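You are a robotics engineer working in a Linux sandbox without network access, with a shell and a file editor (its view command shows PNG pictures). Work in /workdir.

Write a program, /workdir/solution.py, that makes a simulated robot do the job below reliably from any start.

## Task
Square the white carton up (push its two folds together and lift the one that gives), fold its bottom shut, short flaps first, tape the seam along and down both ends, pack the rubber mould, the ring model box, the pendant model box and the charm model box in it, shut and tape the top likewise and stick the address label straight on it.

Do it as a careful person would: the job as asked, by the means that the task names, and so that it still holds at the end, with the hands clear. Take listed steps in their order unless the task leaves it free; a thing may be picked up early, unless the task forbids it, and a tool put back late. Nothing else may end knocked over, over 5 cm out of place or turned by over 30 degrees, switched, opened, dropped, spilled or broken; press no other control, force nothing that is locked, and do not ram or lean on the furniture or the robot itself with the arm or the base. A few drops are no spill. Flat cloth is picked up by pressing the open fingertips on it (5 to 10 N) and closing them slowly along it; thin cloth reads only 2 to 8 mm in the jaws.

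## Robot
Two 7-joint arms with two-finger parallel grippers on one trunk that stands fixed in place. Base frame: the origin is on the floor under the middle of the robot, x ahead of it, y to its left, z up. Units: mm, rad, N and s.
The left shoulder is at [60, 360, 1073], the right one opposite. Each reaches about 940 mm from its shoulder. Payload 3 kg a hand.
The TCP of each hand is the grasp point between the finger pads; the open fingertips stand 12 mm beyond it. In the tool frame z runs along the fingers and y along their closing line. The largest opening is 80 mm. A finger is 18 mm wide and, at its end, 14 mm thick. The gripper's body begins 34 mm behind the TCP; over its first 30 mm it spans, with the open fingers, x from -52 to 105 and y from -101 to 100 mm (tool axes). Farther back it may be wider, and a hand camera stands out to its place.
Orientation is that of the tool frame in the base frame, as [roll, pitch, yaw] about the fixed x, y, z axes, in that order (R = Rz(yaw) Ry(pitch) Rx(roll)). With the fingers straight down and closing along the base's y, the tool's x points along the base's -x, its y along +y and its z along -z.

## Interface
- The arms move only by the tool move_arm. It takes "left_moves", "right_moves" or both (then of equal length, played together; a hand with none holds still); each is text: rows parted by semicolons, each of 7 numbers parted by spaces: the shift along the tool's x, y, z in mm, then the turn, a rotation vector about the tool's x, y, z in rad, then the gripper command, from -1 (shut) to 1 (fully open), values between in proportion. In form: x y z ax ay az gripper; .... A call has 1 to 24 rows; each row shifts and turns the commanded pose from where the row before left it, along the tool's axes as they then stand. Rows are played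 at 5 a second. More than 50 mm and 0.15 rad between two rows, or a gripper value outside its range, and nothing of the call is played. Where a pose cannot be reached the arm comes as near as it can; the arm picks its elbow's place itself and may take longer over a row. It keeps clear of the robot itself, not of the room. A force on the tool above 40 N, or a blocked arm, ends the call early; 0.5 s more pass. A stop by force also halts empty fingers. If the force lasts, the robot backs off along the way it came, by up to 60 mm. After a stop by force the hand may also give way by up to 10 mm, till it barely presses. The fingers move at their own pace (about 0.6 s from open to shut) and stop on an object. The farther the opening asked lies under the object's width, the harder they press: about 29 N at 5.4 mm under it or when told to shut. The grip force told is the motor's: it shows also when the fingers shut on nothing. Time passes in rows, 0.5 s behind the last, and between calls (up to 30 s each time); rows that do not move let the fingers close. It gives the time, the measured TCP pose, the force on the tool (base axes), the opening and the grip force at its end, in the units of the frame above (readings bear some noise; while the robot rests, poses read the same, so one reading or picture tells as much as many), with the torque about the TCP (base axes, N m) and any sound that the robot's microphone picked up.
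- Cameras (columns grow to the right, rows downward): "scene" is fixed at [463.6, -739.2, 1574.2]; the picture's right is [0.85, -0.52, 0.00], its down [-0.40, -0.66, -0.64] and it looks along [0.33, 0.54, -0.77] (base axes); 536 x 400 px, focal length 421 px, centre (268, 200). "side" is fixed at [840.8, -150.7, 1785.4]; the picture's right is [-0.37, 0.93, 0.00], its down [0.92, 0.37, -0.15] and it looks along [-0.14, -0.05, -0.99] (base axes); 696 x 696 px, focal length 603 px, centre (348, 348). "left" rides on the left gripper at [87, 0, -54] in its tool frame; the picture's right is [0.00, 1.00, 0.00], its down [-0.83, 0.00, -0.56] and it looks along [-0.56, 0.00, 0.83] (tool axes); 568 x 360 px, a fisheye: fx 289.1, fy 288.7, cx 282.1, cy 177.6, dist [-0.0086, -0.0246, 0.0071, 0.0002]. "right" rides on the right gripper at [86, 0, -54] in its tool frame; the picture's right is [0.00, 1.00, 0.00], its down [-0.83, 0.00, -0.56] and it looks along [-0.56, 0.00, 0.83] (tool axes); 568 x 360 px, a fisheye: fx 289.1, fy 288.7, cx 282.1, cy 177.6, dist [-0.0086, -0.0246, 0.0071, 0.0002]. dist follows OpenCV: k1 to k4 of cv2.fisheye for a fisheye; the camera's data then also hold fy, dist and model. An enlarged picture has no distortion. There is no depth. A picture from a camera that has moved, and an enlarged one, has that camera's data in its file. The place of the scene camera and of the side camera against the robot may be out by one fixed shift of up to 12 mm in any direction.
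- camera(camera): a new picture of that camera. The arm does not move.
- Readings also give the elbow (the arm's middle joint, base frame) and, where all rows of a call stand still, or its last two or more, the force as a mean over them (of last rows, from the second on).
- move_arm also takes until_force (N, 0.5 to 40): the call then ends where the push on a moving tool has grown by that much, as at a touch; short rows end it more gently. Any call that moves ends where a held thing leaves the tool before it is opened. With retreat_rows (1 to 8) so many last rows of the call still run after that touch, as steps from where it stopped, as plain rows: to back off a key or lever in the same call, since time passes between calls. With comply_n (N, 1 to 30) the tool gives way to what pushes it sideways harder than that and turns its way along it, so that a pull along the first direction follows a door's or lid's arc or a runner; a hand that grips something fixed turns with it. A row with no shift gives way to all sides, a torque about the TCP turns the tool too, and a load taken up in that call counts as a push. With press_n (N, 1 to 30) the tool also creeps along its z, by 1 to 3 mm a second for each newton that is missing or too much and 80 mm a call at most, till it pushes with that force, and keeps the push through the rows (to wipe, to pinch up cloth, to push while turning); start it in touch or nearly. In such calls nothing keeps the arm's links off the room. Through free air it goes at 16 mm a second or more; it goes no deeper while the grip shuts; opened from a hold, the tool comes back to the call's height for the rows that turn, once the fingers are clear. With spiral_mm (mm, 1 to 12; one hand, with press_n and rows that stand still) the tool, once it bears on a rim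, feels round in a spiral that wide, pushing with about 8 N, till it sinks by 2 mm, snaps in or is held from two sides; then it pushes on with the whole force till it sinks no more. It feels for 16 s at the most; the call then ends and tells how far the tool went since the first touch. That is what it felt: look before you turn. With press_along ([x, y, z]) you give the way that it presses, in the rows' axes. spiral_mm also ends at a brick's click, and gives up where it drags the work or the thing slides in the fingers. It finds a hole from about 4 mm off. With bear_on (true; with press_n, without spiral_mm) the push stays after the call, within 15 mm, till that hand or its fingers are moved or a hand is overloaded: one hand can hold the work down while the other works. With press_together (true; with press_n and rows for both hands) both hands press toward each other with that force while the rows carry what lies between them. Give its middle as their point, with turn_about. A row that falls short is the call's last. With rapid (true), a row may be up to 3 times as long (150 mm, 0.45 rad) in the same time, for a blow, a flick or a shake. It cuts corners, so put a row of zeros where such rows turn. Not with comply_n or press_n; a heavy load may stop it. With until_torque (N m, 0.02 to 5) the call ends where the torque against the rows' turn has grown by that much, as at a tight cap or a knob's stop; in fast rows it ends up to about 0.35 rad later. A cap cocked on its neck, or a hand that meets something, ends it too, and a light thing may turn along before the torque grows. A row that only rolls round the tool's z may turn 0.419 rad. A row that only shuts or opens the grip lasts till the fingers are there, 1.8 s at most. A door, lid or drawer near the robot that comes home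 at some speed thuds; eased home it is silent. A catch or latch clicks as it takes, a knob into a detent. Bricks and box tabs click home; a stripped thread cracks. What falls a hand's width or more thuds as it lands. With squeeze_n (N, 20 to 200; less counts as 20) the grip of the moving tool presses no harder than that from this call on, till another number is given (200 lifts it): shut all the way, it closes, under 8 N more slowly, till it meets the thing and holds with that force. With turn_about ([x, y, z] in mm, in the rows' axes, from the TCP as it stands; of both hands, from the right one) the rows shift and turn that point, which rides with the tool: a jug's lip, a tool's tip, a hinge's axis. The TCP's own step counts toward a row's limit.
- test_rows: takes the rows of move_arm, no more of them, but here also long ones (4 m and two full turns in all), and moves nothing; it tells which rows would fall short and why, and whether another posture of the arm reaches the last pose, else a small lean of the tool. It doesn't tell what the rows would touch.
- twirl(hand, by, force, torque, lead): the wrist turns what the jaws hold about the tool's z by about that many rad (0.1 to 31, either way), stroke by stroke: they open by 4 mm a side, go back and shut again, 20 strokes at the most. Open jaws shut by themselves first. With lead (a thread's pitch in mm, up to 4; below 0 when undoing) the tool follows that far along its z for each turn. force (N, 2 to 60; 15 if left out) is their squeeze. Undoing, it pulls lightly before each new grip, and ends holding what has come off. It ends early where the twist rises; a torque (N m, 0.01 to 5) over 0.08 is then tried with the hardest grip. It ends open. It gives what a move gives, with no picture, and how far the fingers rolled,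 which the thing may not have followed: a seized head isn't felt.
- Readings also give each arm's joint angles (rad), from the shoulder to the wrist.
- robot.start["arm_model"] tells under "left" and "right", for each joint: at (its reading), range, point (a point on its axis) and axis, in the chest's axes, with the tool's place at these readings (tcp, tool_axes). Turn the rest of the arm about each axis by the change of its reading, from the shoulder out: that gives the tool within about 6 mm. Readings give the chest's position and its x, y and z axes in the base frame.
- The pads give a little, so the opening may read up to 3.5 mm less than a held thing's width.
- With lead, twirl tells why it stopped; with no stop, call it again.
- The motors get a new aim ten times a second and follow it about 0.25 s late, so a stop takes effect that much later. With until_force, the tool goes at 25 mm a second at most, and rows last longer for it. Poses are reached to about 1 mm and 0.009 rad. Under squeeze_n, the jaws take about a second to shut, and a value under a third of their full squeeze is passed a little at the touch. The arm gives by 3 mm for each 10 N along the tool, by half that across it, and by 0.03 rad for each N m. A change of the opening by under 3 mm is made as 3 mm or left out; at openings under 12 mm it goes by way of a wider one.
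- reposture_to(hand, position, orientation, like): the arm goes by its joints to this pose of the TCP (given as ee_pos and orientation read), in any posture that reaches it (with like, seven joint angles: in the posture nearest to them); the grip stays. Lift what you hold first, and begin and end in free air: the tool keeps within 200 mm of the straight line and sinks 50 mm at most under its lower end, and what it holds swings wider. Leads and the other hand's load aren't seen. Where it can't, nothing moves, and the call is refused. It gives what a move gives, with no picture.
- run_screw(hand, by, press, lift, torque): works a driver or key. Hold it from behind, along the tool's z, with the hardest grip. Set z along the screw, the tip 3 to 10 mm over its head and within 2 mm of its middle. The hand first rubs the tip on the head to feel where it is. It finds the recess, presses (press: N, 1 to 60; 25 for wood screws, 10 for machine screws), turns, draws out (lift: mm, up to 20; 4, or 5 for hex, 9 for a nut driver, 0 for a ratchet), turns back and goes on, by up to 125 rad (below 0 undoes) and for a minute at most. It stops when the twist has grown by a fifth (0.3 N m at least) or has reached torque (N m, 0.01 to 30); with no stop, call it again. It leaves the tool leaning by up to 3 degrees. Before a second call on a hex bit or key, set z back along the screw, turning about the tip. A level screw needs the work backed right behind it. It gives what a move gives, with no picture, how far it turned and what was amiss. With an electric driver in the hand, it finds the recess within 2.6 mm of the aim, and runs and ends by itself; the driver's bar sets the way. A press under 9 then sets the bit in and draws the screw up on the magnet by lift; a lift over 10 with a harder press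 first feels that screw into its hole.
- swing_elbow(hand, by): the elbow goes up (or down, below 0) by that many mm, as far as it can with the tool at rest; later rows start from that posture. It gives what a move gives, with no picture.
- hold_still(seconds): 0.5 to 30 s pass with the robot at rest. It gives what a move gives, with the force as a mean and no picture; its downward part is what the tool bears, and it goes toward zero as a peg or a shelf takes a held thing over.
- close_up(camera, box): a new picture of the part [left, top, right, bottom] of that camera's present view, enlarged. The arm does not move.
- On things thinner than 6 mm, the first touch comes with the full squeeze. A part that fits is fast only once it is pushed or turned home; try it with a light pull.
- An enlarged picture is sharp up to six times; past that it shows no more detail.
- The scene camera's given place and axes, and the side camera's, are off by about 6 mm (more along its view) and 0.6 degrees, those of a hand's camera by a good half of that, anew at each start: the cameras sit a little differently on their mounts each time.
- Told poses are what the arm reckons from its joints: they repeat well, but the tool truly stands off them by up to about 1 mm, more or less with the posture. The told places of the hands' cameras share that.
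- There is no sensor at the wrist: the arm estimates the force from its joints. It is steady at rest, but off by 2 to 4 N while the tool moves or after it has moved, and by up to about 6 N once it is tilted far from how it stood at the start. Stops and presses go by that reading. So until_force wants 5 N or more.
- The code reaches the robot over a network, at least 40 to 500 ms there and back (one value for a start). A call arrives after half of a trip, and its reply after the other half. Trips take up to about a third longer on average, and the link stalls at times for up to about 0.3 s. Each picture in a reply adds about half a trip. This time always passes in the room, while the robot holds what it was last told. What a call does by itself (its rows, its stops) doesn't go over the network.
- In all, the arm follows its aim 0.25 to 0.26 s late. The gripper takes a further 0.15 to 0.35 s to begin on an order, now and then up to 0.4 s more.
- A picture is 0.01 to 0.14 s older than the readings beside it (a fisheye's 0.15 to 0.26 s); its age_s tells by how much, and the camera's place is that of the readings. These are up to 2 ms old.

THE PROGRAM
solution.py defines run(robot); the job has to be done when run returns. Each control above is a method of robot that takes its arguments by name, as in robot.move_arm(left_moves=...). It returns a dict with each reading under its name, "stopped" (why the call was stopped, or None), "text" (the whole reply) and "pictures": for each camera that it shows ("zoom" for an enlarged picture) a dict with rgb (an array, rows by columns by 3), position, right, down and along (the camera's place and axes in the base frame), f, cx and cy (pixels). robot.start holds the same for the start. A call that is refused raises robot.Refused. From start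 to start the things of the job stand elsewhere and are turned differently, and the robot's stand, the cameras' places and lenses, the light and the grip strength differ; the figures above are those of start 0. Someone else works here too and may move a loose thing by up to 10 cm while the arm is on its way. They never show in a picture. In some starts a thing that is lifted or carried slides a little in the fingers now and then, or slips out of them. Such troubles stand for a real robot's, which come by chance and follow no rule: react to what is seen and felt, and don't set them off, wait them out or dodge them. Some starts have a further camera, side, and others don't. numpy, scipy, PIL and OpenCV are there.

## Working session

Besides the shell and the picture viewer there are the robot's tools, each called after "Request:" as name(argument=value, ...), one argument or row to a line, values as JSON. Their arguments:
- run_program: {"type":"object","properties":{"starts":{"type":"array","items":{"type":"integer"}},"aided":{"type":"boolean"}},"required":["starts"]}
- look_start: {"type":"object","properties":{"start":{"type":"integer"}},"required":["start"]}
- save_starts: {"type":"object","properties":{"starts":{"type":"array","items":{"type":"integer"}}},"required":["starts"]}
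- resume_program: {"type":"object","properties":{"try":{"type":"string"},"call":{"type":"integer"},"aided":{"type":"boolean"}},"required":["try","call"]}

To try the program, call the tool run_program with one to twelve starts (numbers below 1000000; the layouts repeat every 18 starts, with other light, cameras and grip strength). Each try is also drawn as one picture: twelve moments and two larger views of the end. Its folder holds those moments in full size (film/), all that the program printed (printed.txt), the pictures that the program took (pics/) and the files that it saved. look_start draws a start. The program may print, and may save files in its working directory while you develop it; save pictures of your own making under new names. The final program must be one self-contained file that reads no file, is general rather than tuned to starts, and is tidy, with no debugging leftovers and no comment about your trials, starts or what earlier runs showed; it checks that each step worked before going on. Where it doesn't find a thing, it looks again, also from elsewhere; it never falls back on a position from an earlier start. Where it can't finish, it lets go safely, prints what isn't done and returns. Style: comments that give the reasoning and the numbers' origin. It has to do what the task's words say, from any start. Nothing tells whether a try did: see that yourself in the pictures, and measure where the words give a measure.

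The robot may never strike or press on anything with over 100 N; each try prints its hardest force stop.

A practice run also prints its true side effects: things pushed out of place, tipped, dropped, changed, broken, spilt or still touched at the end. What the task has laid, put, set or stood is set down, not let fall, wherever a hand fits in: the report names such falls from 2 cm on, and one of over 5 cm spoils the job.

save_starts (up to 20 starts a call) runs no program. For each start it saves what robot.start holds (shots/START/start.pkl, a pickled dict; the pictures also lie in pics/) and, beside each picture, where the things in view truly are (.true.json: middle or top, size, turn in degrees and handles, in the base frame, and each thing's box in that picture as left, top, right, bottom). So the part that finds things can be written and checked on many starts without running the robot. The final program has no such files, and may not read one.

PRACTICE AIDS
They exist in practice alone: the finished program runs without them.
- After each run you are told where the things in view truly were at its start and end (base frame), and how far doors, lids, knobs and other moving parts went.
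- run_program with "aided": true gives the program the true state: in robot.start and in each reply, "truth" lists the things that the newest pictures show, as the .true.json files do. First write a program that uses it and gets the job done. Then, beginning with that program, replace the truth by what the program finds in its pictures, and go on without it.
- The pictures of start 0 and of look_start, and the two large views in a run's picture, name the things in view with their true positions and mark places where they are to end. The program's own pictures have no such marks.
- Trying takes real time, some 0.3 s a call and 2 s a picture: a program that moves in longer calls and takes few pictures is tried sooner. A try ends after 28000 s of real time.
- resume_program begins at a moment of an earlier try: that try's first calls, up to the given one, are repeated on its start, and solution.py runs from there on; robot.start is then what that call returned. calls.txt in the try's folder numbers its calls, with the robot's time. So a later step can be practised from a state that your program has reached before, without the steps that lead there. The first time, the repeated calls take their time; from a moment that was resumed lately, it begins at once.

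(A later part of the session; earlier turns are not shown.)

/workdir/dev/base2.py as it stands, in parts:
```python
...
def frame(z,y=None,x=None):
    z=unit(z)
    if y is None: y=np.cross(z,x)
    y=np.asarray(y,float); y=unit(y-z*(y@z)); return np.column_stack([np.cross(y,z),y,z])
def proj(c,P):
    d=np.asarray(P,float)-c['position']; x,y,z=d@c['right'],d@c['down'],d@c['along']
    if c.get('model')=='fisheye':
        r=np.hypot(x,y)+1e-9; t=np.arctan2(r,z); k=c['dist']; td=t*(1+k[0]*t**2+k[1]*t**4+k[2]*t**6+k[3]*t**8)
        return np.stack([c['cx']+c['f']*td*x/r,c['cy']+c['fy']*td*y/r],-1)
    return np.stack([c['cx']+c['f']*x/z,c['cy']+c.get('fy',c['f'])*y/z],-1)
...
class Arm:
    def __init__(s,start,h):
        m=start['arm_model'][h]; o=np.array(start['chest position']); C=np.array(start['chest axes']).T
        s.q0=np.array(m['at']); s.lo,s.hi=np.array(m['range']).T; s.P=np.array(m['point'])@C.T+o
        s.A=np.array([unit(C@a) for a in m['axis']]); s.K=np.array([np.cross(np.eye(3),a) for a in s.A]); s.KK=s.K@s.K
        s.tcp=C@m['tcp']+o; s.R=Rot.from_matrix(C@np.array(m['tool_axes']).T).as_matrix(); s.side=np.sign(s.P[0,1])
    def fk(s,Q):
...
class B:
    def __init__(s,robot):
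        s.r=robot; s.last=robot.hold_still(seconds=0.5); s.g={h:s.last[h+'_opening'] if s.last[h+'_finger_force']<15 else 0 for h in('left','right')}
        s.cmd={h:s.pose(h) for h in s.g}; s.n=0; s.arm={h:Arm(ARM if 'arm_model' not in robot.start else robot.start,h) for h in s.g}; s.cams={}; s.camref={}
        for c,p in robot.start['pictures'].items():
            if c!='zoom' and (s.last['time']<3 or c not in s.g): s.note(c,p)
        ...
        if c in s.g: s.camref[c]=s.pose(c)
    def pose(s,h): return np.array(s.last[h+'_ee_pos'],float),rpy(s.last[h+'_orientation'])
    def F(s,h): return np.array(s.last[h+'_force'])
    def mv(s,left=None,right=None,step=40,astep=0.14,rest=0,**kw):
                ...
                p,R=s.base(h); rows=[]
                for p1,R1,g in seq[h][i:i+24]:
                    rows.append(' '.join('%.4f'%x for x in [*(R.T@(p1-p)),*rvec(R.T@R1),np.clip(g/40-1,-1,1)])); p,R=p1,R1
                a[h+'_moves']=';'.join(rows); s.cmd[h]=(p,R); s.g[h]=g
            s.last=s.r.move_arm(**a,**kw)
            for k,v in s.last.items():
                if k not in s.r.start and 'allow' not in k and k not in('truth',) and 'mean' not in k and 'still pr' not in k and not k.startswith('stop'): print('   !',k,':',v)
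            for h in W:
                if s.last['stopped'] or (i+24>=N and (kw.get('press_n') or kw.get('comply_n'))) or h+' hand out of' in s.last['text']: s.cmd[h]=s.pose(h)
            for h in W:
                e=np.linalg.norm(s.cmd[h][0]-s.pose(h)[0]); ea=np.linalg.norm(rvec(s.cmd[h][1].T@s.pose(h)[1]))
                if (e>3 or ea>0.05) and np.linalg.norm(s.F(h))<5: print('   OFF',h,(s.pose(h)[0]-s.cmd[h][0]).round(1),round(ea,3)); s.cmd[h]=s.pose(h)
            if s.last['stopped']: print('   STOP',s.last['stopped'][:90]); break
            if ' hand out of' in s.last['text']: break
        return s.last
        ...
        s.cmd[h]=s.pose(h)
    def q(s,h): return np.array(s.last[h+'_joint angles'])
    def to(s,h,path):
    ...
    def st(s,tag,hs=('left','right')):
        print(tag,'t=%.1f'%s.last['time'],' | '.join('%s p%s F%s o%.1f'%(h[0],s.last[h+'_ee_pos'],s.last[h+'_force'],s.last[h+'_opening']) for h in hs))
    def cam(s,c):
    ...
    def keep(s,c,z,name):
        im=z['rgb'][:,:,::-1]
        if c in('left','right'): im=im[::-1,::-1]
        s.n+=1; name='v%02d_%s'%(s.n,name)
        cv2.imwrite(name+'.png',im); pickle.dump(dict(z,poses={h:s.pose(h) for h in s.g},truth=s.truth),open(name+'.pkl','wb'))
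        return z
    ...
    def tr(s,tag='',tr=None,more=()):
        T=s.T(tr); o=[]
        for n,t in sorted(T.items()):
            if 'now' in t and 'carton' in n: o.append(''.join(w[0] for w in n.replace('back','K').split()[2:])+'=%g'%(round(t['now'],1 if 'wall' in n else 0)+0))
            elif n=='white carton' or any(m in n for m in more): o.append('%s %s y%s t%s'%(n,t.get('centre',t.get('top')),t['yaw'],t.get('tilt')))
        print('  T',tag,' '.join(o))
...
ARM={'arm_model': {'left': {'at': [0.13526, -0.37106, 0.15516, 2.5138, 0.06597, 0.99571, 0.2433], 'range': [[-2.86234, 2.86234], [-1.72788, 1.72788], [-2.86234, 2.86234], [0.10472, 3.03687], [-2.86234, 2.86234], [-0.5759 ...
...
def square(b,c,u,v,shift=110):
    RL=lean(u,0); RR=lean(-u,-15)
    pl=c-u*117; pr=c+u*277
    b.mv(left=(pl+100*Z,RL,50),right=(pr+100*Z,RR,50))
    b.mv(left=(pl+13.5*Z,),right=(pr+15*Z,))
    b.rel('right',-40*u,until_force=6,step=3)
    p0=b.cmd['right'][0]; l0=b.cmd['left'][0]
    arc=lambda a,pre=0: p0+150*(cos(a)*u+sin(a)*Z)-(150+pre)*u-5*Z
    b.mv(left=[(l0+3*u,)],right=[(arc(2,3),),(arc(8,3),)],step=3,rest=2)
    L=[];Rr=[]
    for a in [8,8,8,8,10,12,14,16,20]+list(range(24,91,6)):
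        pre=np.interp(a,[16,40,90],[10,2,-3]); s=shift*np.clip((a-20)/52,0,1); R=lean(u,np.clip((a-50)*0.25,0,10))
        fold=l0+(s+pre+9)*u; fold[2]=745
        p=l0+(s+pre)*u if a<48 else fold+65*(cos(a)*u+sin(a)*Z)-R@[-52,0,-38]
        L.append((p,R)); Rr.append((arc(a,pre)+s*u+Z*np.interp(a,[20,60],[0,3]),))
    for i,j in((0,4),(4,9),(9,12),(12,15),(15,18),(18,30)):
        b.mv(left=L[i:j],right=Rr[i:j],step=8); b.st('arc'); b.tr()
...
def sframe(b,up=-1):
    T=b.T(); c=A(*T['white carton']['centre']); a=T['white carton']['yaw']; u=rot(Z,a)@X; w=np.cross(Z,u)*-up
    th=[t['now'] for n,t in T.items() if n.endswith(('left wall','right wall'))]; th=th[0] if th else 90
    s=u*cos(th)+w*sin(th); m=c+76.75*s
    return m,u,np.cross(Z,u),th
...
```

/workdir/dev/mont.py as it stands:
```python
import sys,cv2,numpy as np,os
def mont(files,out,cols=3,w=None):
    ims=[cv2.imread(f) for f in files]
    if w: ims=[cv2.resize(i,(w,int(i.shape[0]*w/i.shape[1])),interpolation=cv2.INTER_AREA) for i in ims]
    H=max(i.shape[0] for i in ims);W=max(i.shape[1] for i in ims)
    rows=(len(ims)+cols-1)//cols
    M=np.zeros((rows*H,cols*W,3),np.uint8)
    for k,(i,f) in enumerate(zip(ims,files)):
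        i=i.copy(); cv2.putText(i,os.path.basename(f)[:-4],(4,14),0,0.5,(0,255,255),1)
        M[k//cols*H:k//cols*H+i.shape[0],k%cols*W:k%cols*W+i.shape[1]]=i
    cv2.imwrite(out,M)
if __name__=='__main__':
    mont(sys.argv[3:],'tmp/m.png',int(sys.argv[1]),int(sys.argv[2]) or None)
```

```bash
cd /workdir && for r in 028 029 032; do echo "=== $r"; awk '/^def run/,0' runs/${r}_start13/solution.py | head -16; cut -c1-150 runs/${r}_start13/log.txt | head -22; done
```

```text
=== 028
def run(robot):
    b=B(robot); look(b); m,u,w,th=sframe(b); print(m,u,th)
    H=m+44.5*Z
    b.rel('left',-60*u); b.rel('left',-100*u+300*Z)
    R=lean(-w,25,-1); d=u
    def hand(a,r=62,off=10): return tip(H-105*d-15*w+r*(Z*cos(a)+d*sin(a))+off*(Z*sin(a)-d*cos(a)),R)
    b.rel('right',80*Z); b.go('right',hand(29,62,16)[0]+80*Z,R); b.go('right',*hand(25,62,18))
    for a0,a1 in((30,60),(60,90),(90,110)):
        b.mv(right=[hand(k,62,np.interp(k,[50,90],[16,10])) for k in range(a0,a1+1,5)],step=8); b.st(a1,['right']); b.tr()
    b.rel('right',150*Z); look(b,'short',H)
    b.go('right',A(450,-520,1150),lean(X,0))
    H=m+48*Z
    R=frame(-Z,x=-u)
    def edge(d,a,r): return H-75*d-30*u+r*(Z*cos(a)+d*sin(a))+12*Z+(2*sin(a))*Z,R
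    plan2(b,'left',[edge(w,0,110),edge(w,90,70),edge(-w,0,100)])
    for d in(w,-w):
  T None white carton [449.0, -218.0, 864.0] y-90.0 t90 Kbf=-4 Kw=92.7 fbf=-2 ftf=0 lbf=29 ltf=-1 lw=87.3 rbf=85 rw=87.3
[ 525.6647979  -221.61542009  864.        ] [ 0. -1.  0.] 87.3
60 t=144.6 r p[512.0, -162.5, 958.2] F[0.3, 2.1, 2.9] o0.0
  T  white carton [450.0, -230.0, 864.0] y-90.0 t90 Kbf=-4 Kw=92.7 fbf=-2 ftf=1 lbf=56 ltf=-1 lw=87.3 rbf=85 rw=87.3
90 t=146.7 r p[512.4, -178.1, 926.1] F[-1.2, 2.1, 5.4] o0.0
  T  white carton [451.0, -235.0, 864.0] y-90.0 t90 Kbf=-4 Kw=92.6 fbf=-2 ftf=1 lbf=89 ltf=-1 lw=87.4 rbf=72 rw=87.4
110 t=148.3 r p[513.2, -178.3, 904.5] F[-1.1, 2.0, 5.1] o0.0
  T  white carton [451.0, -236.0, 864.0] y-90.0 t90 Kbf=-4 Ktf=0 Kw=93 fbf=-2 ftf=0 lbf=122 ltf=-1 lw=87 rbf=72
  T short white carton [450.0, -234.0, 864.0] y-90.0 t90 Kbf=-4 Kw=92.6 fbf=-2 ftf=0 lbf=91 ltf=-1 lw=87.4 rbf=72 rw=87.4
  plan left 0.24 9 direct -3.17 6
   reposture [ 0.22  0.73  1.27  1.13 -0.7   1.71 -0.29]
   STOP stopped in row 1 (left hand): the force on the tool changed by as much as was asked; the c
touch t=163.0 l p[446.7, -191.6, 1000.5] F[1.2, 1.1, 1.4] o0.0
20 t=164.6 l p[474.6, -191.8, 997.4] F[-2.2, 2.7, 11.6] o0.0
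  T  white carton [456.0, -234.0, 864.0] y-90.0 t90 Kbf=-4 Kw=92.6 fbf=16 ftf=-4 lbf=91 ltf=-1 lw=87.4 rbf=72 rw=87.4
45 t=166.3 l p[498.3, -193.3, 993.0] F[-8.7, 7.0, 31.6] o0.0
  T  white carton [478.0, -235.0, 860.0] y-90.0 t90 Kbf=-4 Kw=92.7 fbf=17 ftf=-20 lbf=91 ltf=-2 lw=87.3 rbf=72 rw=87.2
   STOP stopped in row 4 (left hand): the force on the tool passed its limit at 50 N (the readings
70 t=167.7 l p[503.4, -195.6, 998.3] F[1.5, -0.3, 11.9] o2.0
  T  white carton [493.0, -238.0, 863.0] y-91.0 t90 Kbf=-4 Kw=92.4 fbf=11 ftf=-8 lbf=87 ltf=-1 lw=87.6 rbf=72 rw=87.6
   STOP stopped in row 4 (left hand): the force on the tool passed its limit at 50 N (the readings
90 t=169.1 l p[510.9, -196.4, 998.6] F[0.6, -0.4, 6.6] o0.0
=== 029
def run(robot):
    b=B(robot); look(b); m,u,w,th=sframe(b); print(m,u,th)
    R=lean(-w,22,-1)
    for r,deep in((38,22),(30,27)):
      for d in(-u,u):
        m,u,w,th=sframe(b); H=m+44.5*Z
        P=H-105*d-15*w+(r+14)*d
        b.go('right',*tip(P+70*Z,R)); 
        for z in(5,-10,-deep,-deep-4):
            b.go('right',*tip(P+(z+8)*Z+d*min(0,z)*0.3,R),step=8); b.st(z,['right']); b.tr()
            if b.F('right')[2]>18: break
        b.go('right',*tip(P+70*Z,R),step=15); b.tr('rel')
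      look(b,'rel',H)
    b.wait(30); b.tr('30 s')
  T None white carton [450.0, -234.0, 864.0] y-90.0 t90 Kbf=-4 Kw=92.6 fbf=-2 ftf=0 lbf=91 ltf=-1 lw=87.4 rbf=72 rw=87.4
[ 526.67099123 -237.48160934  864.        ] [ 0. -1.  0.] 87.4
5 t=153.7 r p[513.7, -290.6, 927.3] F[0.6, 1.0, 2.8] o0.0
  T  white carton [451.0, -235.0, 864.0] y-91.0 t90 Kbf=-4 Kw=92.6 fbf=-1 ftf=0 lbf=62 lw=87.4 rbf=88 rtf=0 rw=87.4
-10 t=154.8 r p[513.9, -293.1, 913.6] F[1.0, 1.0, 5.5] o0.0
  T  white carton [452.0, -236.0, 864.0] y-91.0 t90 Kbf=-4 Kw=92.7 fbf=-1 ftf=0 lbf=66 lw=87.3 rbf=105 rtf=0 rw=87.3
-22 t=155.8 r p[513.6, -296.1, 904.1] F[-0.8, 1.4, 11.5] o0.0
  T  white carton [451.0, -236.0, 864.0] y-91.0 t90 Kbf=-4 Ktf=0 Kw=92.8 fbf=-1 ftf=0 lbf=75 rbf=118 rtf=0 rw=87.2
-26 t=156.7 r p[514.2, -296.9, 902.4] F[-1.1, 4.9, 17.7] o0.0
  T  white carton [452.0, -236.0, 864.0] y-91.0 t90 Kbf=-4 Ktf=1 Kw=92.7 fbf=0 ftf=0 lbf=77 rbf=121 rtf=0 rw=87.3
  T rel white carton [451.0, -239.0, 864.0] y-92.0 t90 Kbf=-4 Kw=92.6 fbf=0 ftf=0 lbf=62 lw=87.4 rbf=101 rtf=0 rw=87.4
5 t=162.1 r p[514.4, -192.1, 927.6] F[-2.4, -0.1, 1.7] o0.0
  T  white carton [451.0, -229.0, 864.0] y-92.0 t90 Kbf=-4 Kw=92.6 fbf=0 ftf=0 lbf=88 ltf=-1 lw=87.4 rbf=72 rw=87.4
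-10 t=163.1 r p[514.7, -188.4, 912.4] F[-0.5, 0.4, 3.1] o0.0
  T  white carton [451.0, -226.0, 864.0] y-93.0 t90 Kbf=-4 Kw=92.6 fbf=0 ftf=0 lbf=104 ltf=-1 lw=87.4 rbf=72 rw=87.4
-22 t=164.2 r p[514.6, -185.9, 904.1] F[-0.4, -1.6, 10.4] o0.0
  T  white carton [451.0, -226.0, 864.0] y-93.0 t90 Kbf=-4 Kw=92.8 fbf=0 ftf=1 lbf=113 ltf=-1 lw=87.2 rbf=75 rw=87.2
-26 t=165.0 r p[515.8, -184.9, 902.1] F[-1.8, -4.2, 17.6] o0.0
  T  white carton [452.0, -226.0, 864.0] y-93.0 t90 Kbf=-4 Kw=92.8 fbf=0 ftf=0 lbf=115 ltf=-1 lw=87.2 rbf=77 rw=87.2
  T rel white carton [453.0, -224.0, 864.0] y-93.0 t90 Kbf=-4 Kw=92.6 fbf=1 ftf=0 lbf=86 ltf=-1 lw=87.4 rbf=72 rw=87.4
  T rel white carton [453.0, -224.0, 864.0] y-93.0 t90 Kbf=-4 Kw=92.6 fbf=1 ftf=0 lbf=86 ltf=-1 lw=87.4 rbf=72 rw=87.4
5 t=170.8 r p[514.3, -291.6, 927.3] F[-1.4, 0.5, 1.6] o0.0
=== 032
def run(robot):
    b=B(robot); look(b,cam='side'); m,u,w,th=sframe(b); print(m,u,th)
    H=m+44.5*Z
    R=lean(-w,8,-1); P=H-42*w
    plan2(b,'right',[tip(P+110*Z,R),tip(P,R)]); b.grip('right',80)
    b.go('right',*tip(P-8*Z,R),step=10); b.st('hold',['right']); b.tr()
    H=m+48*Z
    def hand(d,a,r=62,off=8):
        R=lean(d,np.interp(a,[40,90],[70,35]),1)
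        return H-75*d+r*(Z*cos(a)+d*sin(a))+off*(Z*sin(a)-d*cos(a))-R@[0,0,8],R
    d=-w
    plan2(b,'left',[hand(d,0,62,80),hand(d,40),hand(d,90)]); b.grip('left',70); b.go('left',*hand(d,-10))
    for a0,a1 in((0,20),(20,38)):
        b.mv(left=[hand(d,k,62-k/10) for k in np.linspace(a0,a1,5)],step=8); b.st(a1); b.tr()
    look(b,'two',H,cam='side')
    b.rel('right',120*Z,step=10); b.rel('right',-200*w+60*Z); b.tr('out')
  T None white carton [515.0, -212.0, 864.0] y-20.0 t90 Kbf=-4 Kw=92.7 fbf=0 ftf=0 lbf=74 lw=87.3 rbf=72 rtf=0 rw=87.3
[ 544.61828875 -141.19520163  864.        ] [ 0.93969262 -0.34202014  0.        ] 87.3
  plan right 0.67 9 direct 0.65 9
hold t=175.0 r p[530.5, -178.7, 908.4] F[-1.1, 1.9, 5.1] o80.0
  T  white carton [514.0, -212.0, 864.0] y-20.0 t90 Kbf=-4 Kw=92.7 fbf=0 ftf=0 lbf=105 lw=87.3 rbf=107 rtf=0 rw=87.3
  plan left 0.5 9 direct -2.35 6
   reposture [-0.53  0.38  0.97  1.71  0.96  1.31 -1.85]
20 t=186.4 l p[569.2, -72.4, 974.1] F[4.2, 6.6, 6.0] o70.0 | r p[530.0, -180.2, 907.8] F[-1.4, -3.2, 5.2] o80.0
  T  white carton [513.0, -213.0, 864.0] y-20.0 t90 Kbf=15 Kw=92.7 fbf=0 ftf=1 lbf=106 lw=87.3 rbf=108 rtf=0 rw=87.3
38 t=188.1 l p[563.7, -87.8, 966.4] F[5.6, 7.4, 7.4] o70.0 | r p[529.7, -180.2, 907.6] F[-2.0, -3.2, 4.6] o80.0
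  T  white carton [509.0, -226.0, 863.0] y-20.0 t87 Kbf=17 Ktf=1 Kw=92.7 fbf=0 ftf=5 lbf=109 lw=87.3 rbf=110 rw=87.3
  T two white carton [509.0, -226.0, 863.0] y-20.0 t87 Kbf=17 Ktf=1 Kw=92.7 fbf=0 ftf=5 lbf=109 lw=87.3 rbf=110 rw=87.3
  T out white carton [505.0, -245.0, 864.0] y-20.0 t90 Kbf=6 Ktf=1 Kw=92.4 fbf=1 lbf=62 ltf=-1 lw=87.6 rbf=87 rw=87.6
60 t=195.5 l p[556.9, -103.5, 950.2] F[3.9, 4.0, 4.4] o70.0
  T  white carton [499.0, -260.0, 864.0] y-20.0 t90 Kbf=6 Ktf=0 Kw=92.4 fbf=1 lbf=62 ltf=-1 lw=87.6 rbf=87 rw=87.6
80 t=197.3 l p[555.1, -109.2, 934.6] F[3.0, 2.8, 2.9] o70.0
  T  white carton [497.0, -267.0, 864.0] y-20.0 t90 Kbf=6 Ktf=0 Kw=92.4 fbf=1 lbf=62 ltf=-1 lw=87.6 rbf=87 rw=87.6
92 t=198.9 l p[554.9, -110.1, 924.5] F[0.6, 3.7, 3.9] o70.0
  T  white carton [496.0, -269.0, 864.0] y-20.0 t90 Kbf=6 Ktf=0 Kw=92.4 fbf=1 lbf=62 ltf=-1 lw=87.6 rbf=87 rw=87.6
  plan right 0.56 7 direct 0.56 3
  T one white carton [496.0, -269.0, 864.0] y-20.0 t90 Kbf=6 Ktf=0 Kw=92.4 fbf=1 lbf=62 ltf=-1 lw=87.6 rbf=87 rw=87.6
20 t=207.4 l p[558.1, -105.2, 925.3] F[4.3, 11.0, 2.2] o70.0 | r p[500.6, -267.5, 973.2] F[-4.5, -9.3, 1.5] o70.0
```

```bash
cd /workdir && ls runs/033_start13/*.png; python3 dev/mont.py 2 600 runs/033_start13/v*.png
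```

```text
runs/033_start13/film.png
runs/033_start13/v01_two.png
runs/033_start13/v02_l.png
```

View /workdir/tmp/m.png

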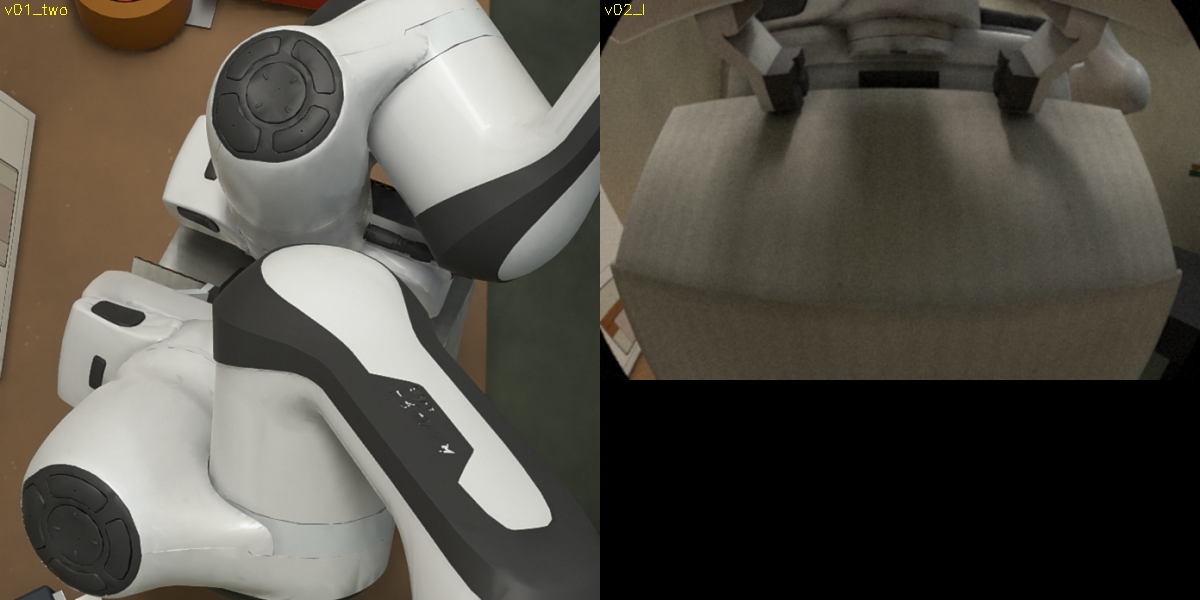

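```bash
cd /workdir && mkdir -p src
cat > src/a_geom.py <<'EOF'
import cv2
import numpy as np
from scipy.spatial.transform import Rotation

X, Y, Z = np.eye(3)
HANDS = ("left", "right")


class Trouble(Exception):
    """A step did not do what it should."""


# ---------------------------------------------------------------- geometry
# Lengths are in mm and angles in degrees; only joint angles are in rad.

def vec(*values):
    return np.array(values, float)


def sin(angle):
    return np.sin(np.radians(angle))


def cos(angle):
    return np.cos(np.radians(angle))


def norm(v):
    return np.linalg.norm(v, axis=-1)


def unit(v):
    return v / (norm(v)[..., None] + 1e-12)


def heading(v):
    return np.degrees(np.arctan2(v[1], v[0]))


def wrap(angle, period=360):
    return (angle + period / 2) % period - period / 2


def turn(axis, angle):
    return Rotation.from_rotvec(unit(axis) * np.radians(angle)).as_matrix()


def rotvec(R):
    return Rotation.from_matrix(R).as_rotvec()


def axes(z, y):
    """Tool axes with the fingers along z and their closing line along y."""
    return np.column_stack([np.cross(y, z), y, z])


def lean(toward, tilt):
    """Fingers down, then tilted toward a level direction, closing across it.

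    The hand camera trails; a negative tilt with the opposite direction puts it ahead.
    """
    return axes(toward * sin(tilt) - Z * cos(tilt), np.cross(Z, toward))


class Pose:
    """A frame. pose @ other composes it with a frame, or maps points out of it."""

    def __init__(self, p, R=np.eye(3)):
        self.p, self.R = np.asarray(p, float), R

    def __matmul__(self, other):
        if isinstance(other, Pose):
            return Pose(self @ other.p, self.R @ other.R)
        if isinstance(other, list):
            return [self @ each for each in other]
        return other @ self.R.T + self.p

    def __add__(self, shift):
        return Pose(self.p + shift, self.R)

    def back(self, distance):
        """The same pose drawn back along its own z."""
        return self + -distance * self.R[:, 2]

    def inverse(self):
        return Pose(-self.p @ self.R, self.R.T)

    def gap(self, other):
        """Distance (mm) and turn (rad) to another pose."""
        return vec(norm(other.p - self.p), norm(rotvec(self.R.T @ other.R)))

    def toward(self, other, share):
        part = Rotation.from_rotvec(share * rotvec(self.R.T @ other.R)).as_matrix()
        return Pose(self.p + share * (other.p - self.p), self.R @ part)

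    @property
    def yaw(self):
        return heading(self.R[:, 0])


def spot(x, y, z, yaw=0.0):
    """The frame of a thing that stands upright."""
    return Pose(vec(x, y, z), turn(Z, yaw))


def subdivide(paths, step, angle):
    """Cuts paths of equal length into equally many steps of at most so many mm and rad."""
    fine = [path[:1] for path in paths]
    for i in range(1, len(paths[0])):
        count = int(max(max(path[i - 1].gap(path[i]) / (step, angle)) for path in paths)) + 1
        for path, out in zip(paths, fine):
            out += [path[i - 1].toward(path[i], (k + 1) / count) for k in range(count)]
    return fine


class Block:
    """A box about the z axis of its frame, from the frame's origin upward.

    With ridge it is a tent instead, whose ridge runs along the frame's y.
    """

    def __init__(self, pose, size, ridge=False):
        self.pose, self.size, self.ridge = pose, np.asarray(size, float), ridge

    def distance(self, points):
        local = self.pose.inverse() @ points
        beyond = np.abs(local - self.size[2] / 2 * Z) - self.size / 2
        away = norm(np.maximum(beyond, 0)) + np.minimum(beyond.max(-1), 0)
        if self.ridge:
            slope = unit(vec(self.size[2], self.size[0] / 2))
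            away = np.maximum(away, beyond[..., 0] * slope[0] + local[..., 2] * slope[1])
        return away


def clearance(balls, blocks):
    """Least gap between balls (..., n, 4: centre and radius) and blocks."""
    gaps = [(block.distance(balls[..., :3]) - balls[..., 3]).min(-1) for block in blocks]
    return np.min(gaps + [np.full(balls.shape[:-2], 1e3)], axis=0)


def carried(p, R, balls):
    """Balls given in a frame, for each of several places (p, R) of that frame."""
    centres = np.einsum("...ij,nj->...ni", R, balls[:, :3]) + p[..., None, :]
    return np.concatenate([centres, np.broadcast_to(balls[:, 3:], centres.shape[:-1] + (1,))], -1)


EOF
cat > src/b_arm.py <<'EOF'
# ---------------------------------------------------------------- the arms

# The gripper as balls in its tool frame, from its stated outline: palm, the palm's corners,
# the block on its back, camera, wrist, and the fingers half open.
HAND_BALLS = np.array(
    [(0, y, -68, 32) for y in (-70, -35, 0, 35, 70)]
    + [(0, y, z, 19) for y in (-86, 86) for z in (-51, -88)]
    + [(-36, 0, -58, 24), (90, 0, -60, 22)]
    + [(0, 0, z, 48) for z in (-125, -165, -205, -250)]
    + [(0, y, z, 10) for y in (-35, 35) for z in (2, -20)], float)


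class Arm:
    """Kinematics of one arm, for many postures at once.

    The robot follows rows with the least joint motion, so a path is only as good as the
    posture it starts in. This model plays paths through in advance to choose that posture.
    """

    def __init__(self, start, hand):
        model = start["arm_model"][hand]
        chest = Pose(start["chest position"], np.array(start["chest axes"]).T)
        self.zero = np.array(model["at"])
        self.low, self.high = np.array(model["range"]).T
        self.points = chest @ np.array(model["point"])
        self.axes = unit(np.array(model["axis"]) @ chest.R.T)
        self.cross = np.array([np.cross(np.eye(3), axis) for axis in self.axes])
        tool_axes = Rotation.from_matrix(np.array(model["tool_axes"]).T).as_matrix()
        self.tool = chest @ Pose(model["tcp"], tool_axes)
        self.shoulder = self.points[1]
        self.side = np.sign(self.shoulder[1])

    def forward(self, q):
        """Tool place and axes, joint points and joint axes for postures q (n, 7)."""
        R, shift = np.tile(np.eye(3), (len(q), 1, 1)), np.zeros((len(q), 3))
        points, joint_axes = np.empty((2, len(q), 7, 3))
        for i, cross in enumerate(self.cross):
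            points[:, i], joint_axes[:, i] = R @ self.points[i] + shift, R @ self.axes[i]
            a = (q[:, i] - self.zero[i])[:, None, None]
            R = R @ (np.eye(3) + np.sin(a) * cross + (1 - np.cos(a)) * (cross @ cross))
            shift = points[:, i] - R @ self.points[i]
        return R @ self.tool.p + shift, R @ self.tool.R, points, joint_axes

    def follow(self, q, p, R, steps):
        """Moves postures to tool poses by damped least squares; gives them with their ease.

        Ease is the least room, in rad or the like, before anything limits the arm.
        """
        for _ in range(steps):
            at, turned, points, joint_axes = self.forward(q)
            # Metres and rad, with a rad of the tool counted as 0.3 m.
            error = np.hstack([(p - at) / 1000, 0.3 * rotvec(R @ turned.transpose(0, 2, 1))])
            J = np.dstack([np.cross(joint_axes, at[:, None] - points) / 1000, 0.3 * joint_axes])
            square = J.transpose(0, 2, 1) @ J + 1e-5 * np.eye(6)
            change = (J @ np.linalg.solve(square, error[:, :, None]))[:, :, 0]
            q = q + change * 0.4 / np.maximum(np.abs(change).max(1, keepdims=True), 0.4)
        elbow = points[:, 3] - self.shoulder
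        room = np.column_stack([
            np.minimum(q - self.low, self.high - q),
            q[:, 3] - 0.6,                                        # the elbow is straight at 0.47
            8 * np.sqrt(np.linalg.eigvalsh(square)[:, 0]) - 0.1,  # singular postures
            (elbow[:, 2] + 170) / 300,                            # elbow near the table
            (elbow[:, 1] * self.side + 240) / 300,                # elbow near the other arm
            np.where(norm(error) > 0.003, -1, 1)])
        return q, room.min(1)

    def balls(self, q, load=None):
        """Hand, load, forearm and upper arm (60 mm in radius) as balls, for postures q."""
        p, R, points, _ = self.forward(q)
        held = HAND_BALLS if load is None else np.vstack([HAND_BALLS, load])
        links = np.hstack([np.linspace(points[:, 5], points[:, 3], 6, axis=1),
                           np.linspace(points[:, 2], points[:, 1], 4, axis=1)])
        return np.hstack([carried(p, R, held), np.dstack([links, np.full(links.shape[:2], 60)])])

    def play(self, q, p, R, blocks, load):
        """Plays paths (one for each posture) through; gives the least ease along each.

        A gap of 50 mm between forearm and room counts as much as a rad at a joint.
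        """
        ease = np.full(len(q), 1.0)
        for i in range(p.shape[1]):
            q, now = self.follow(q, p[:, i], R[:, i], 3)
            gap = clearance(self.balls(q, load)[:, -10:-4], blocks)
            ease = np.minimum(ease, np.minimum(now, gap / 50))
        return ease

    def postures(self, paths, blocks, tries, like=None, load=None):
        """For each of several equally long paths, the best starting posture and its ease."""
        seeds = np.random.default_rng(0).uniform(
            [-1.5, -0.8, -1.5, 1, -2.5, 0, -3.4], [1.5, 1.4, 1.5, 2.8, 2.5, 3, 1.9], (tries, 7))
        if like is not None:
            seeds[0] = like
        p = np.repeat([[pose.p for pose in path] for path in paths], tries, axis=0)
        R = np.repeat([[pose.R for pose in path] for path in paths], tries, axis=0)
        q = self.follow(np.tile(seeds, (len(paths), 1)), p[:, 0], R[:, 0], 22)[0]
        middle = (self.low + self.high) / 2
        q, ease = self.follow(middle + wrap(q - middle, 2 * np.pi), p[:, 0], R[:, 0], 2)
        fit = ease > 0
        if fit.any():
            ease[fit] = self.play(q[fit], p[fit], R[fit], blocks, load)
        # Past 0.45 more ease buys nothing, so the shorter way there decides.
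        score = ease if like is None else np.minimum(ease, 0.45) - 0.02 * norm(q - like)
        best = score.reshape(-1, tries).argmax(1) + tries * np.arange(len(paths))
        return q[best], ease[best]


class Rig:
    """The two arms, commanded by poses in the base frame."""

    def __init__(self, robot):
        self.robot = robot
        self.arms = {hand: Arm(robot.start, hand) for hand in HANDS}
        self.reading = robot.start
        # Rows count from the commanded pose, which under load is not the measured one.
        self.aim = {hand: self.pose(hand) for hand in HANDS}
        self.jaws = {hand: self.opening(hand) for hand in HANDS}
        self.load = {hand: None for hand in HANDS}
        self.room = {}
        self.sounds = []

    def pose(self, hand):
        R = Rotation.from_euler("xyz", self.reading[hand + "_orientation"]).as_matrix()
        return Pose(self.reading[hand + "_ee_pos"], R)

    def force(self, hand):
        return vec(*self.reading[hand + "_force"])

    def opening(self, hand):
        return self.reading[hand + "_opening"]

    def joints(self, hand):
        return vec(*self.reading[hand + "_joint angles"])

    def note(self, reading):
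        self.reading = reading
        if reading.get("heard"):
            self.sounds.append(str(reading["heard"]))

    def row(self, hand, pose):
        change = self.aim[hand].inverse() @ pose
        self.aim[hand] = pose
        numbers = [*change.p, *rotvec(change.R), np.clip(self.jaws[hand] / 40 - 1, -1, 1)]
        return " ".join("%.4f" % number for number in numbers)

    def move(self, paths, step=40, angle=0.14, rest=0, **options):
        """Plays each hand's list of poses, together, at so many mm and rad a row.

        Tells whether a touch that was asked for (until_force) ended it.
        """
        fine = subdivide([[self.aim[hand]] + path for hand, path in paths.items()], step, angle)
        fine = [path[1:] + path[-1:] * rest for path in fine]
        for first in range(0, len(fine[0]), 24):
            rows = {hand + "_moves": ";".join(self.row(hand, pose) for pose in path[first:first + 24])
                    for hand, path in zip(paths, fine)}
            self.note(self.robot.move_arm(**rows, **options))
            stop = self.reading["stopped"]
            short = [hand for hand in paths if hand + " hand out of" in self.reading["text"]]
            for hand in (paths if stop or "press_n" in options else short):
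                self.aim[hand] = self.pose(hand)
            if stop and "until_force" in options:
                return True
            if stop or short:
                raise Trouble(stop or "the %s arm did not reach its pose" % short[0])
        return False

    def go(self, hand, path, **options):
        return self.move({hand: path if isinstance(path, list) else [path]}, **options)

    def shift(self, hand, by, **options):
        return self.go(hand, self.aim[hand] + by, **options)

    def grip(self, hand, opening, **options):
        if opening != self.jaws[hand]:
            self.jaws[hand] = opening
            self.shift(hand, 0, **options)

    def gaps(self, hand, q):
        """For postures q, the least gap to the room, the other arm and the own upper arm."""
        other = HANDS[hand == "left"]
        mine = self.arms[hand].balls(q, self.load[hand])
        theirs = self.arms[other].balls(self.joints(other)[None], self.load[other])

        def between(a, b):
            a, b = a[:, :, None], b[:, None]
            return (norm(a[..., :3] - b[..., :3]) - a[..., 3] - b[..., 3]).min((1, 2))

        return np.min([clearance(mine, self.room.values()), between(mine, theirs) - 20,
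                       between(mine[:, :-10], mine[:, -4:]) - 20], axis=0)

    def routes(self, hand, goal):
        """Joint paths to a posture, straight or by way of one other, best first."""
        arm, here = self.arms[hand], self.joints(hand)
        wanted = min(50, self.gaps(hand, np.array([here, goal])).min() - 5)
        spread = np.linspace(0, 0.9, 120)[:, None] * np.random.default_rng(0).normal(size=(120, 7))
        found = []
        for via in np.clip((here + goal) / 2 + spread, arm.low + 0.1, arm.high - 0.1):
            q = np.vstack([np.linspace(here, via, 16), np.linspace(via, goal, 16)])
            gap = self.gaps(hand, q).min()
            if gap >= wanted and via[3] > 0.7:
                yield [here, via, goal] if found else [here, goal]
            found.append((gap, via))
        gap, via = max(found, key=lambda each: each[0])
        if gap > min(15, wanted):
            yield [here, via, goal]

    def travel(self, hand, path):
        """Goes through free air to a path's first pose, in the posture that suits the path."""
        arm = self.arms[hand]
        (goal,), (ease,) = arm.postures(subdivide([path], 50, 0.2), self.room.values(), 96,
                                        self.joints(hand), self.load[hand])
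        if ease <= 0:
            raise Trouble("the %s arm cannot reach its work" % hand)
        for _ in range(4):
            for route in self.routes(hand, goal):
                # The robot plans long joint moves by itself, in wide swings; hops of at most
                # 0.8 rad go straight, so they stay on the route that was checked.
                hops = [q for a, b in zip(route, route[1:])
                        for q in np.linspace(a, b, int(np.abs(b - a).max() / 0.8) + 2)[1:]]
                done = 0
                while done < len(hops) and self.hop(hand, hops[done]):
                    done += 1
                if done == len(hops):
                    return self.go(hand, path[0])
                if done:
                    break
        raise Trouble("the %s arm found no free way" % hand)

    def hop(self, hand, q):
        p, R = self.arms[hand].forward(q[None])[:2]
        try:
            self.note(self.robot.reposture_to(
                hand=hand, position=p[0].tolist(), like=q.tolist(),
                orientation=Rotation.from_matrix(R[0]).as_euler("xyz").tolist()))
        except self.robot.Refused:
            return False
        self.aim[hand] = self.pose(hand)
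        if self.reading["stopped"]:
            raise Trouble(self.reading["stopped"])
        return True


EOF
grep '^ARM=' dev/base2.py > dev/armdata.py
cat > dev/dbg.py <<'EOF'
# ---- development hooks (never part of the final program)
import builtins, pickle, time, traceback
np.set_printoptions(suppress=True,linewidth=200,precision=2)
def print(*a):
    with open('log.txt','a') as f: builtins.print(*a,file=f)
DBG={'n':0,'truth':{},'hop':False}
_note=Rig.note
def note(s,r):
    _note(s,r)
    if r.get('heard'): print('   heard',r['heard'])
    if r['stopped'] and 'as was asked' not in r['stopped']: print('   STOP',r['stopped'][:150])
    for k,v in r.items():
        if 'out of reach' in k: print('   !',k,v)
Rig.note=note
_hop=Rig.hop
def hop(s,h,q):
    t=s.reading['time']; d=np.abs(q-s.joints(h)).max(); ok=_hop(s,h,q); e=np.abs(q-s.joints(h)).max()
    if not ok or e>0.15 or DBG['hop'] or s.reading['time']-t>6: print('   hop',h,ok,'d%.2f err %.2f %.1fs'%(d,e,s.reading['time']-t),q)
    return ok
Rig.hop=hop
_init=Rig.__init__
def init(s,robot):
    if 'arm_model' not in robot.start:
        r=robot.hold_still(seconds=0.5); pics=robot.start.get('pictures'); robot.start.update(r); robot.start.update(ARM); robot.start['pictures']=pics
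    _init(s,robot); DBG['rig']=s
    for h in HANDS:
        if s.reading[h+'_finger_force']>15: s.jaws[h]=0
Rig.__init__=init
def st(tag,hs=HANDS):
    s=DBG['rig']; print(tag,'t=%.0f'%s.reading['time'],' | '.join('%s p%s F%s o%.1f'%(h[0],s.pose(h).p.round(1),s.force(h),s.opening(h)) for h in hs))
def tr(tag='',more=(),T=None):
    T={t['name']:t for t in (T or DBG['rig'].reading.get('truth') or [])}; DBG['truth'].update(T); o=[]
    for n,t in sorted(T.items()):
        if 'now' in t and 'carton' in n: o.append(''.join(w[0] for w in n.replace('back','K').split()[2:])+'=%g'%(round(t['now'],1 if 'wall' in n else 0)+0))
        elif n=='white carton' or any(m in n for m in more): o.append('%s %s y%s t%s'%(n.split()[-1 if n=='white carton' else 0],[int(x) for x in t.get('centre',t.get('top'))],t['yaw'],t.get('tilt')))
    print('  T',tag,' '.join(o)); return DBG['truth']
def dproj(c,P):
    d=np.asarray(P,float)-c['position']; x,y,z=d@c['right'],d@c['down'],d@c['along']
    if c.get('model')=='fisheye':
        r=np.hypot(x,y)+1e-9; t=np.arctan2(r,z)
        return np.stack([c['cx']+c['f']*t*x/r,c['cy']+c['fy']*t*y/r],-1)
    return np.stack([c['cx']+c['f']*x/z,c['cy']+c['f']*y/z],-1)
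def snap(cam,name=None,P=None,rad=220,more=()):
    robot=DBG['rig'].robot; r=robot.camera(camera=cam); p=r['pictures'][cam]; T=r.get('truth')
    if P is not None:
        uv=dproj(p,P); k=rad/norm(P-p['position'])*p['f']; H,W=p['rgb'].shape[:2]
        try: p=robot.close_up(camera=cam,box=[int(max(0,uv[0]-k)),int(max(0,uv[1]-k)),int(min(W,uv[0]+k)),int(min(H,uv[1]+k))])['pictures']['zoom']
        except Exception as e: print('zoom',e)
    if name:
        im=p['rgb'][:,:,::-1]; DBG['n']+=1; name='v%02d_%s'%(DBG['n'],name)
        cv2.imwrite(name+'.png',im[::-1,::-1] if cam in HANDS else im); pickle.dump(dict(p,poses={h:(DBG['rig'].pose(h).p,DBG['rig'].pose(h).R) for h in HANDS},truth=T),open(name+'.pkl','wb'))
    return tr(name or '',more,T) if T else None
def campose(pos,target,right):
    al=unit(target-pos); r=unit(right-al*(right@al)); R=np.column_stack([r,np.cross(al,r),al])@np.array([[0,1,0],[-0.828,0,-0.561],[-0.561,0,0.828]])
    R=Rotation.from_matrix(R).as_matrix(); return Pose(pos-R@[86.5,0,-54],R)
def truecarton(up):
    T=DBG['truth']; c=vec(*T['white carton']['centre']); a=T['white carton']['yaw']; u=turn(Z,a)@X; w=np.cross(Z,u)*-up
    th=[t['now'] for n,t in T.items() if n.endswith(('left wall','right wall'))]; th=th[0] if th else 90
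    m=c+76.75*(u*cos(th)+w*sin(th)); return spot(m[0],m[1],740,wrap(a+30,180)-30)
EOF
cat > dev/mk.sh <<'EOF'
#!/bin/bash
cd /workdir; cat src/*.py dev/armdata.py dev/dbg.py ${1:-dev/e1.py} > solution.py; python3 -m py_compile solution.py
EOF
chmod +x dev/mk.sh
cat > dev/e1.py <<'EOF'
def setup(robot):
    rig=Rig(robot)
    rig.room={'table':Block(spot(765,0,0),(800,3000,740)),'leaflet':Block(spot(900,-190,740,0),(193,420,265),True),'feeder':Block(spot(735,122,740,29),(150,120,78))}
    return rig
def clasp(side,roll,tilt,gap,height):
    """carton frame; side=+1 left. roll about y by which the carton has turned"""
    body=Pose(height*Z,turn(Y,roll))
    return (body@Pose(vec(0,side*(78.5+gap),-25),lean(-side*Y,90-tilt))).back(12)+side*Y*9*abs(sin(tilt))
def run(robot):
  try:
    rig=setup(robot); DBG['hop']=True; snap('side'); C=truecarton(-1); print(C.p,C.yaw)
    rig.room['carton']=Block(C,(217,157,176))
    rig.shift('left',80*Z); rig.aim['left']=rig.pose('left'); rig.travel('left',[Pose(vec(450,300,1150),lean(X,0))])
    rig.shift('right',vec(-10,-10,110)); 
    rig.load['right']=np.array([(-184,-33,0,32),(-77,26,0,62),(-140,-10,0,35),(60,0,0,20),(100,0,0,20)],float)
    G=spot(680,-521,769,-9); P=G@Pose(vec(-42.5,-17.5,0),lean(X,0))
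    rig.travel('right',[P+150*Z,P]); rig.go('right',P+10*Z); rig.go('right',P+-3*Z,until_force=6); st('gun'); rig.grip('right',60); rig.load['right']=None; rig.shift('right',150*Z); snap('right',more=['gun'])
    rig.room['gun']=Block(G,(310,125,60))
    paths={}
    for sg in(1,-1):
        for h,side in(('left',1),('right',-1)):
            pre=clasp(side,0,35,30,124)
            paths[h]=C@([pre+120*Z,pre,clasp(side,0,35,-3,124),clasp(side,0,35,-3,150)]+[clasp(side,0,t,-3,180) for t in(25,12,0)]+[clasp(side,sg*r,0,-3,180) for r in range(10,181,10)]+[clasp(side,180,t,-3,z) for t,z in((-10,150),(-20,120),(-30,90),(-30,52))])
        e=[rig.arms[h].postures(subdivide([paths[h]],50,.2),rig.room.values(),96)[1][0] for h in HANDS]; print(sg,e)
        if min(e)>0.15: break
    for h in HANDS: rig.travel(h,paths[h]); rig.grip(h,50)
    for i,j,step in((1,2,30),(2,3,6),(3,7,15),(7,16,20),(16,25,20),(25,28,15),(28,29,5)):
        rig.move({h:paths[h][i:j] for h in HANDS},step=step,angle=0.1); st(j); snap('side','f%d'%j if j in(16,29) else None,C.p+100*Z)
    rig.move({h:C@[clasp(s,180,-30,30,52)] for h,s in(('left',1),('right',-1))},step=5)
    rig.move({h:C@[clasp(s,180,-30,70,200)] for h,s in(('left',1),('right',-1))}); snap('scene','end',C.p+100*Z)
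  except Exception: print(traceback.format_exc())
EOF
dev/mk.sh; tail -2 runs/043_start13/calls.txt
```

```text
243 395.4 s move_arm
244 395.5 s close_up
```

Request:
resume_program(
  try="043_start13",
  call=243,
  aided=true,
)

```text
start 13: the program ran to its end; ended at 460 s after 51 calls; force stops 0; side effects: none; picture: runs/044_start13/film.png
truly, at the start (base frame, mm): white carton middle [541.0, -111.0, 742.0], turned -96.0 degrees; rubber mould middle [510.0, 80.0, 750.0], turned 19.0 degrees; white carton inside top [500.0, -107.0, 818.0], turned -96.0 degrees; ring model box middle [417.0, 76.0, 758.0], turned 2.0 degrees; pendant model box middle [506.0, 281.0, 755.0], turned 59.0 degrees; charm model box middle [623.0, 258.0, 755.0], turned -105.0 degrees; address label middle [719.0, 113.0, 815.0], turned -61.0 degrees; white carton left wall middle [544.0, -81.0, 748.0], turned to 2.0 degrees (shut 90.0, open 0.0); white carton back wall middle [526.0, -261.0, 751.0], turned to 178.0 degrees (shut 90.0, open 0.0); white carton front top flap middle [627.0, -120.0, 742.0], turned to 0.0 degrees (shut 90.0, open 0.0); white carton left top flap middle [626.0, -90.0, 748.0], turned to 0.0 degrees (shut 90.0, open 0.0); white carton back top flap middle [612.0, -269.0, 751.0], turned to 0.0 degrees (shut 90.0, open 0.0); white carton front bottom flap middle [456.0, -103.0, 742.0], turned to 0.0 degrees (shut 90.0, open 0.0); white carton left bottom flap middle [462.0, -73.0, 748.0], turned to 0.0 degrees (shut 90.0, open 0.0); white carton back bottom flap middle [440.0, -252.0, 751.0], turned to 0.0 degrees (shut 90.0, open 0.0); white carton right wall middle [523.0, -291.0, 744.0], turned to 2.0 degrees (shut 90.0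, open 0.0)
truly, at the end (base frame, mm): white carton middle [642.0, -250.0, 790.0], turned 173.0 degrees; rubber mould middle [510.0, 80.0, 750.0], turned 19.0 degrees; white carton inside top [652.0, -174.0, 748.0], turned 173.0 degrees; ring model box middle [417.0, 76.0, 758.0], turned 2.0 degrees; pendant model box middle [506.0, 281.0, 755.0], turned 59.0 degrees; charm model box middle [623.0, 258.0, 755.0], turned -105.0 degrees; address label middle [719.0, 113.0, 815.0], turned -61.0 degrees; white carton back top flap middle [659.0, -98.0, 876.0], turned to 1.5 degrees (shut 90.0, open 0.0); white carton front top flap middle [642.0, -249.0, 876.0], turned to 1.4 degrees (shut 90.0, open 0.0); white carton right top flap middle [545.0, -160.0, 872.0], turned to 0.3 degrees (shut 90.0, open 0.0); white carton back wall middle [659.0, -97.0, 790.0], turned to 91.0 degrees (shut 90.0, open 0.0); white carton left top flap middle [757.0, -187.0, 872.0], turned to -0.7 degrees (shut 90.0, open 0.0); white carton right wall middle [544.0, -160.0, 790.0], turned to 89.0 degrees (shut 90.0, open 0.0); label feeder middle [741.0, 125.0, 777.0], turned -61.0 degrees; white carton back bottom flap middle [654.0, -135.0, 742.0], turned to 90.0 degrees (shut 90.0, open 0.0); white carton front bottom flap middle [647.0, -212.0, 742.0], turned to 89.9 degrees (shut 90.0, open 0.0)
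truly, parts that move: white carton left wall turns from 90 (shut) to 0 (open) degrees: 2 at the start, 2 to 89 on the way, 89 at the end; white carton back wall turns from 90 (shut) to 0 (open) degrees: 178 at the start, 91 to 178 on the way, 91 at the end; white carton front top flap turns from 90 (shut) to 0 (open) degrees: 0 at the start, 0 to 3.7 on the way, 1.4 at the end; white carton left top flap turns from 90 (shut) to 0 (open) degrees: 0 at the start, -0.9 to 0 on the way, -0.7 at the end; white carton back top flap turns from 90 (shut) to 0 (open) degrees: 0 at the start, -0.1 to 3.5 on the way, 1.5 at the end; white carton front bottom flap turns from 90 (shut) to 0 (open) degrees: 0 at the start, 0 to 89.9 on the way, 89.9 at the end; white carton left bottom flap turns from 90 (shut) to 0 (open) degrees: 0 at the start, 0 to 89.7 on the way, 89.7 at the end; white carton back bottom flap turns from 90 (shut) to 0 (open) degrees: 0 at the start, 0 to 90 on the way, 90 at the end
```

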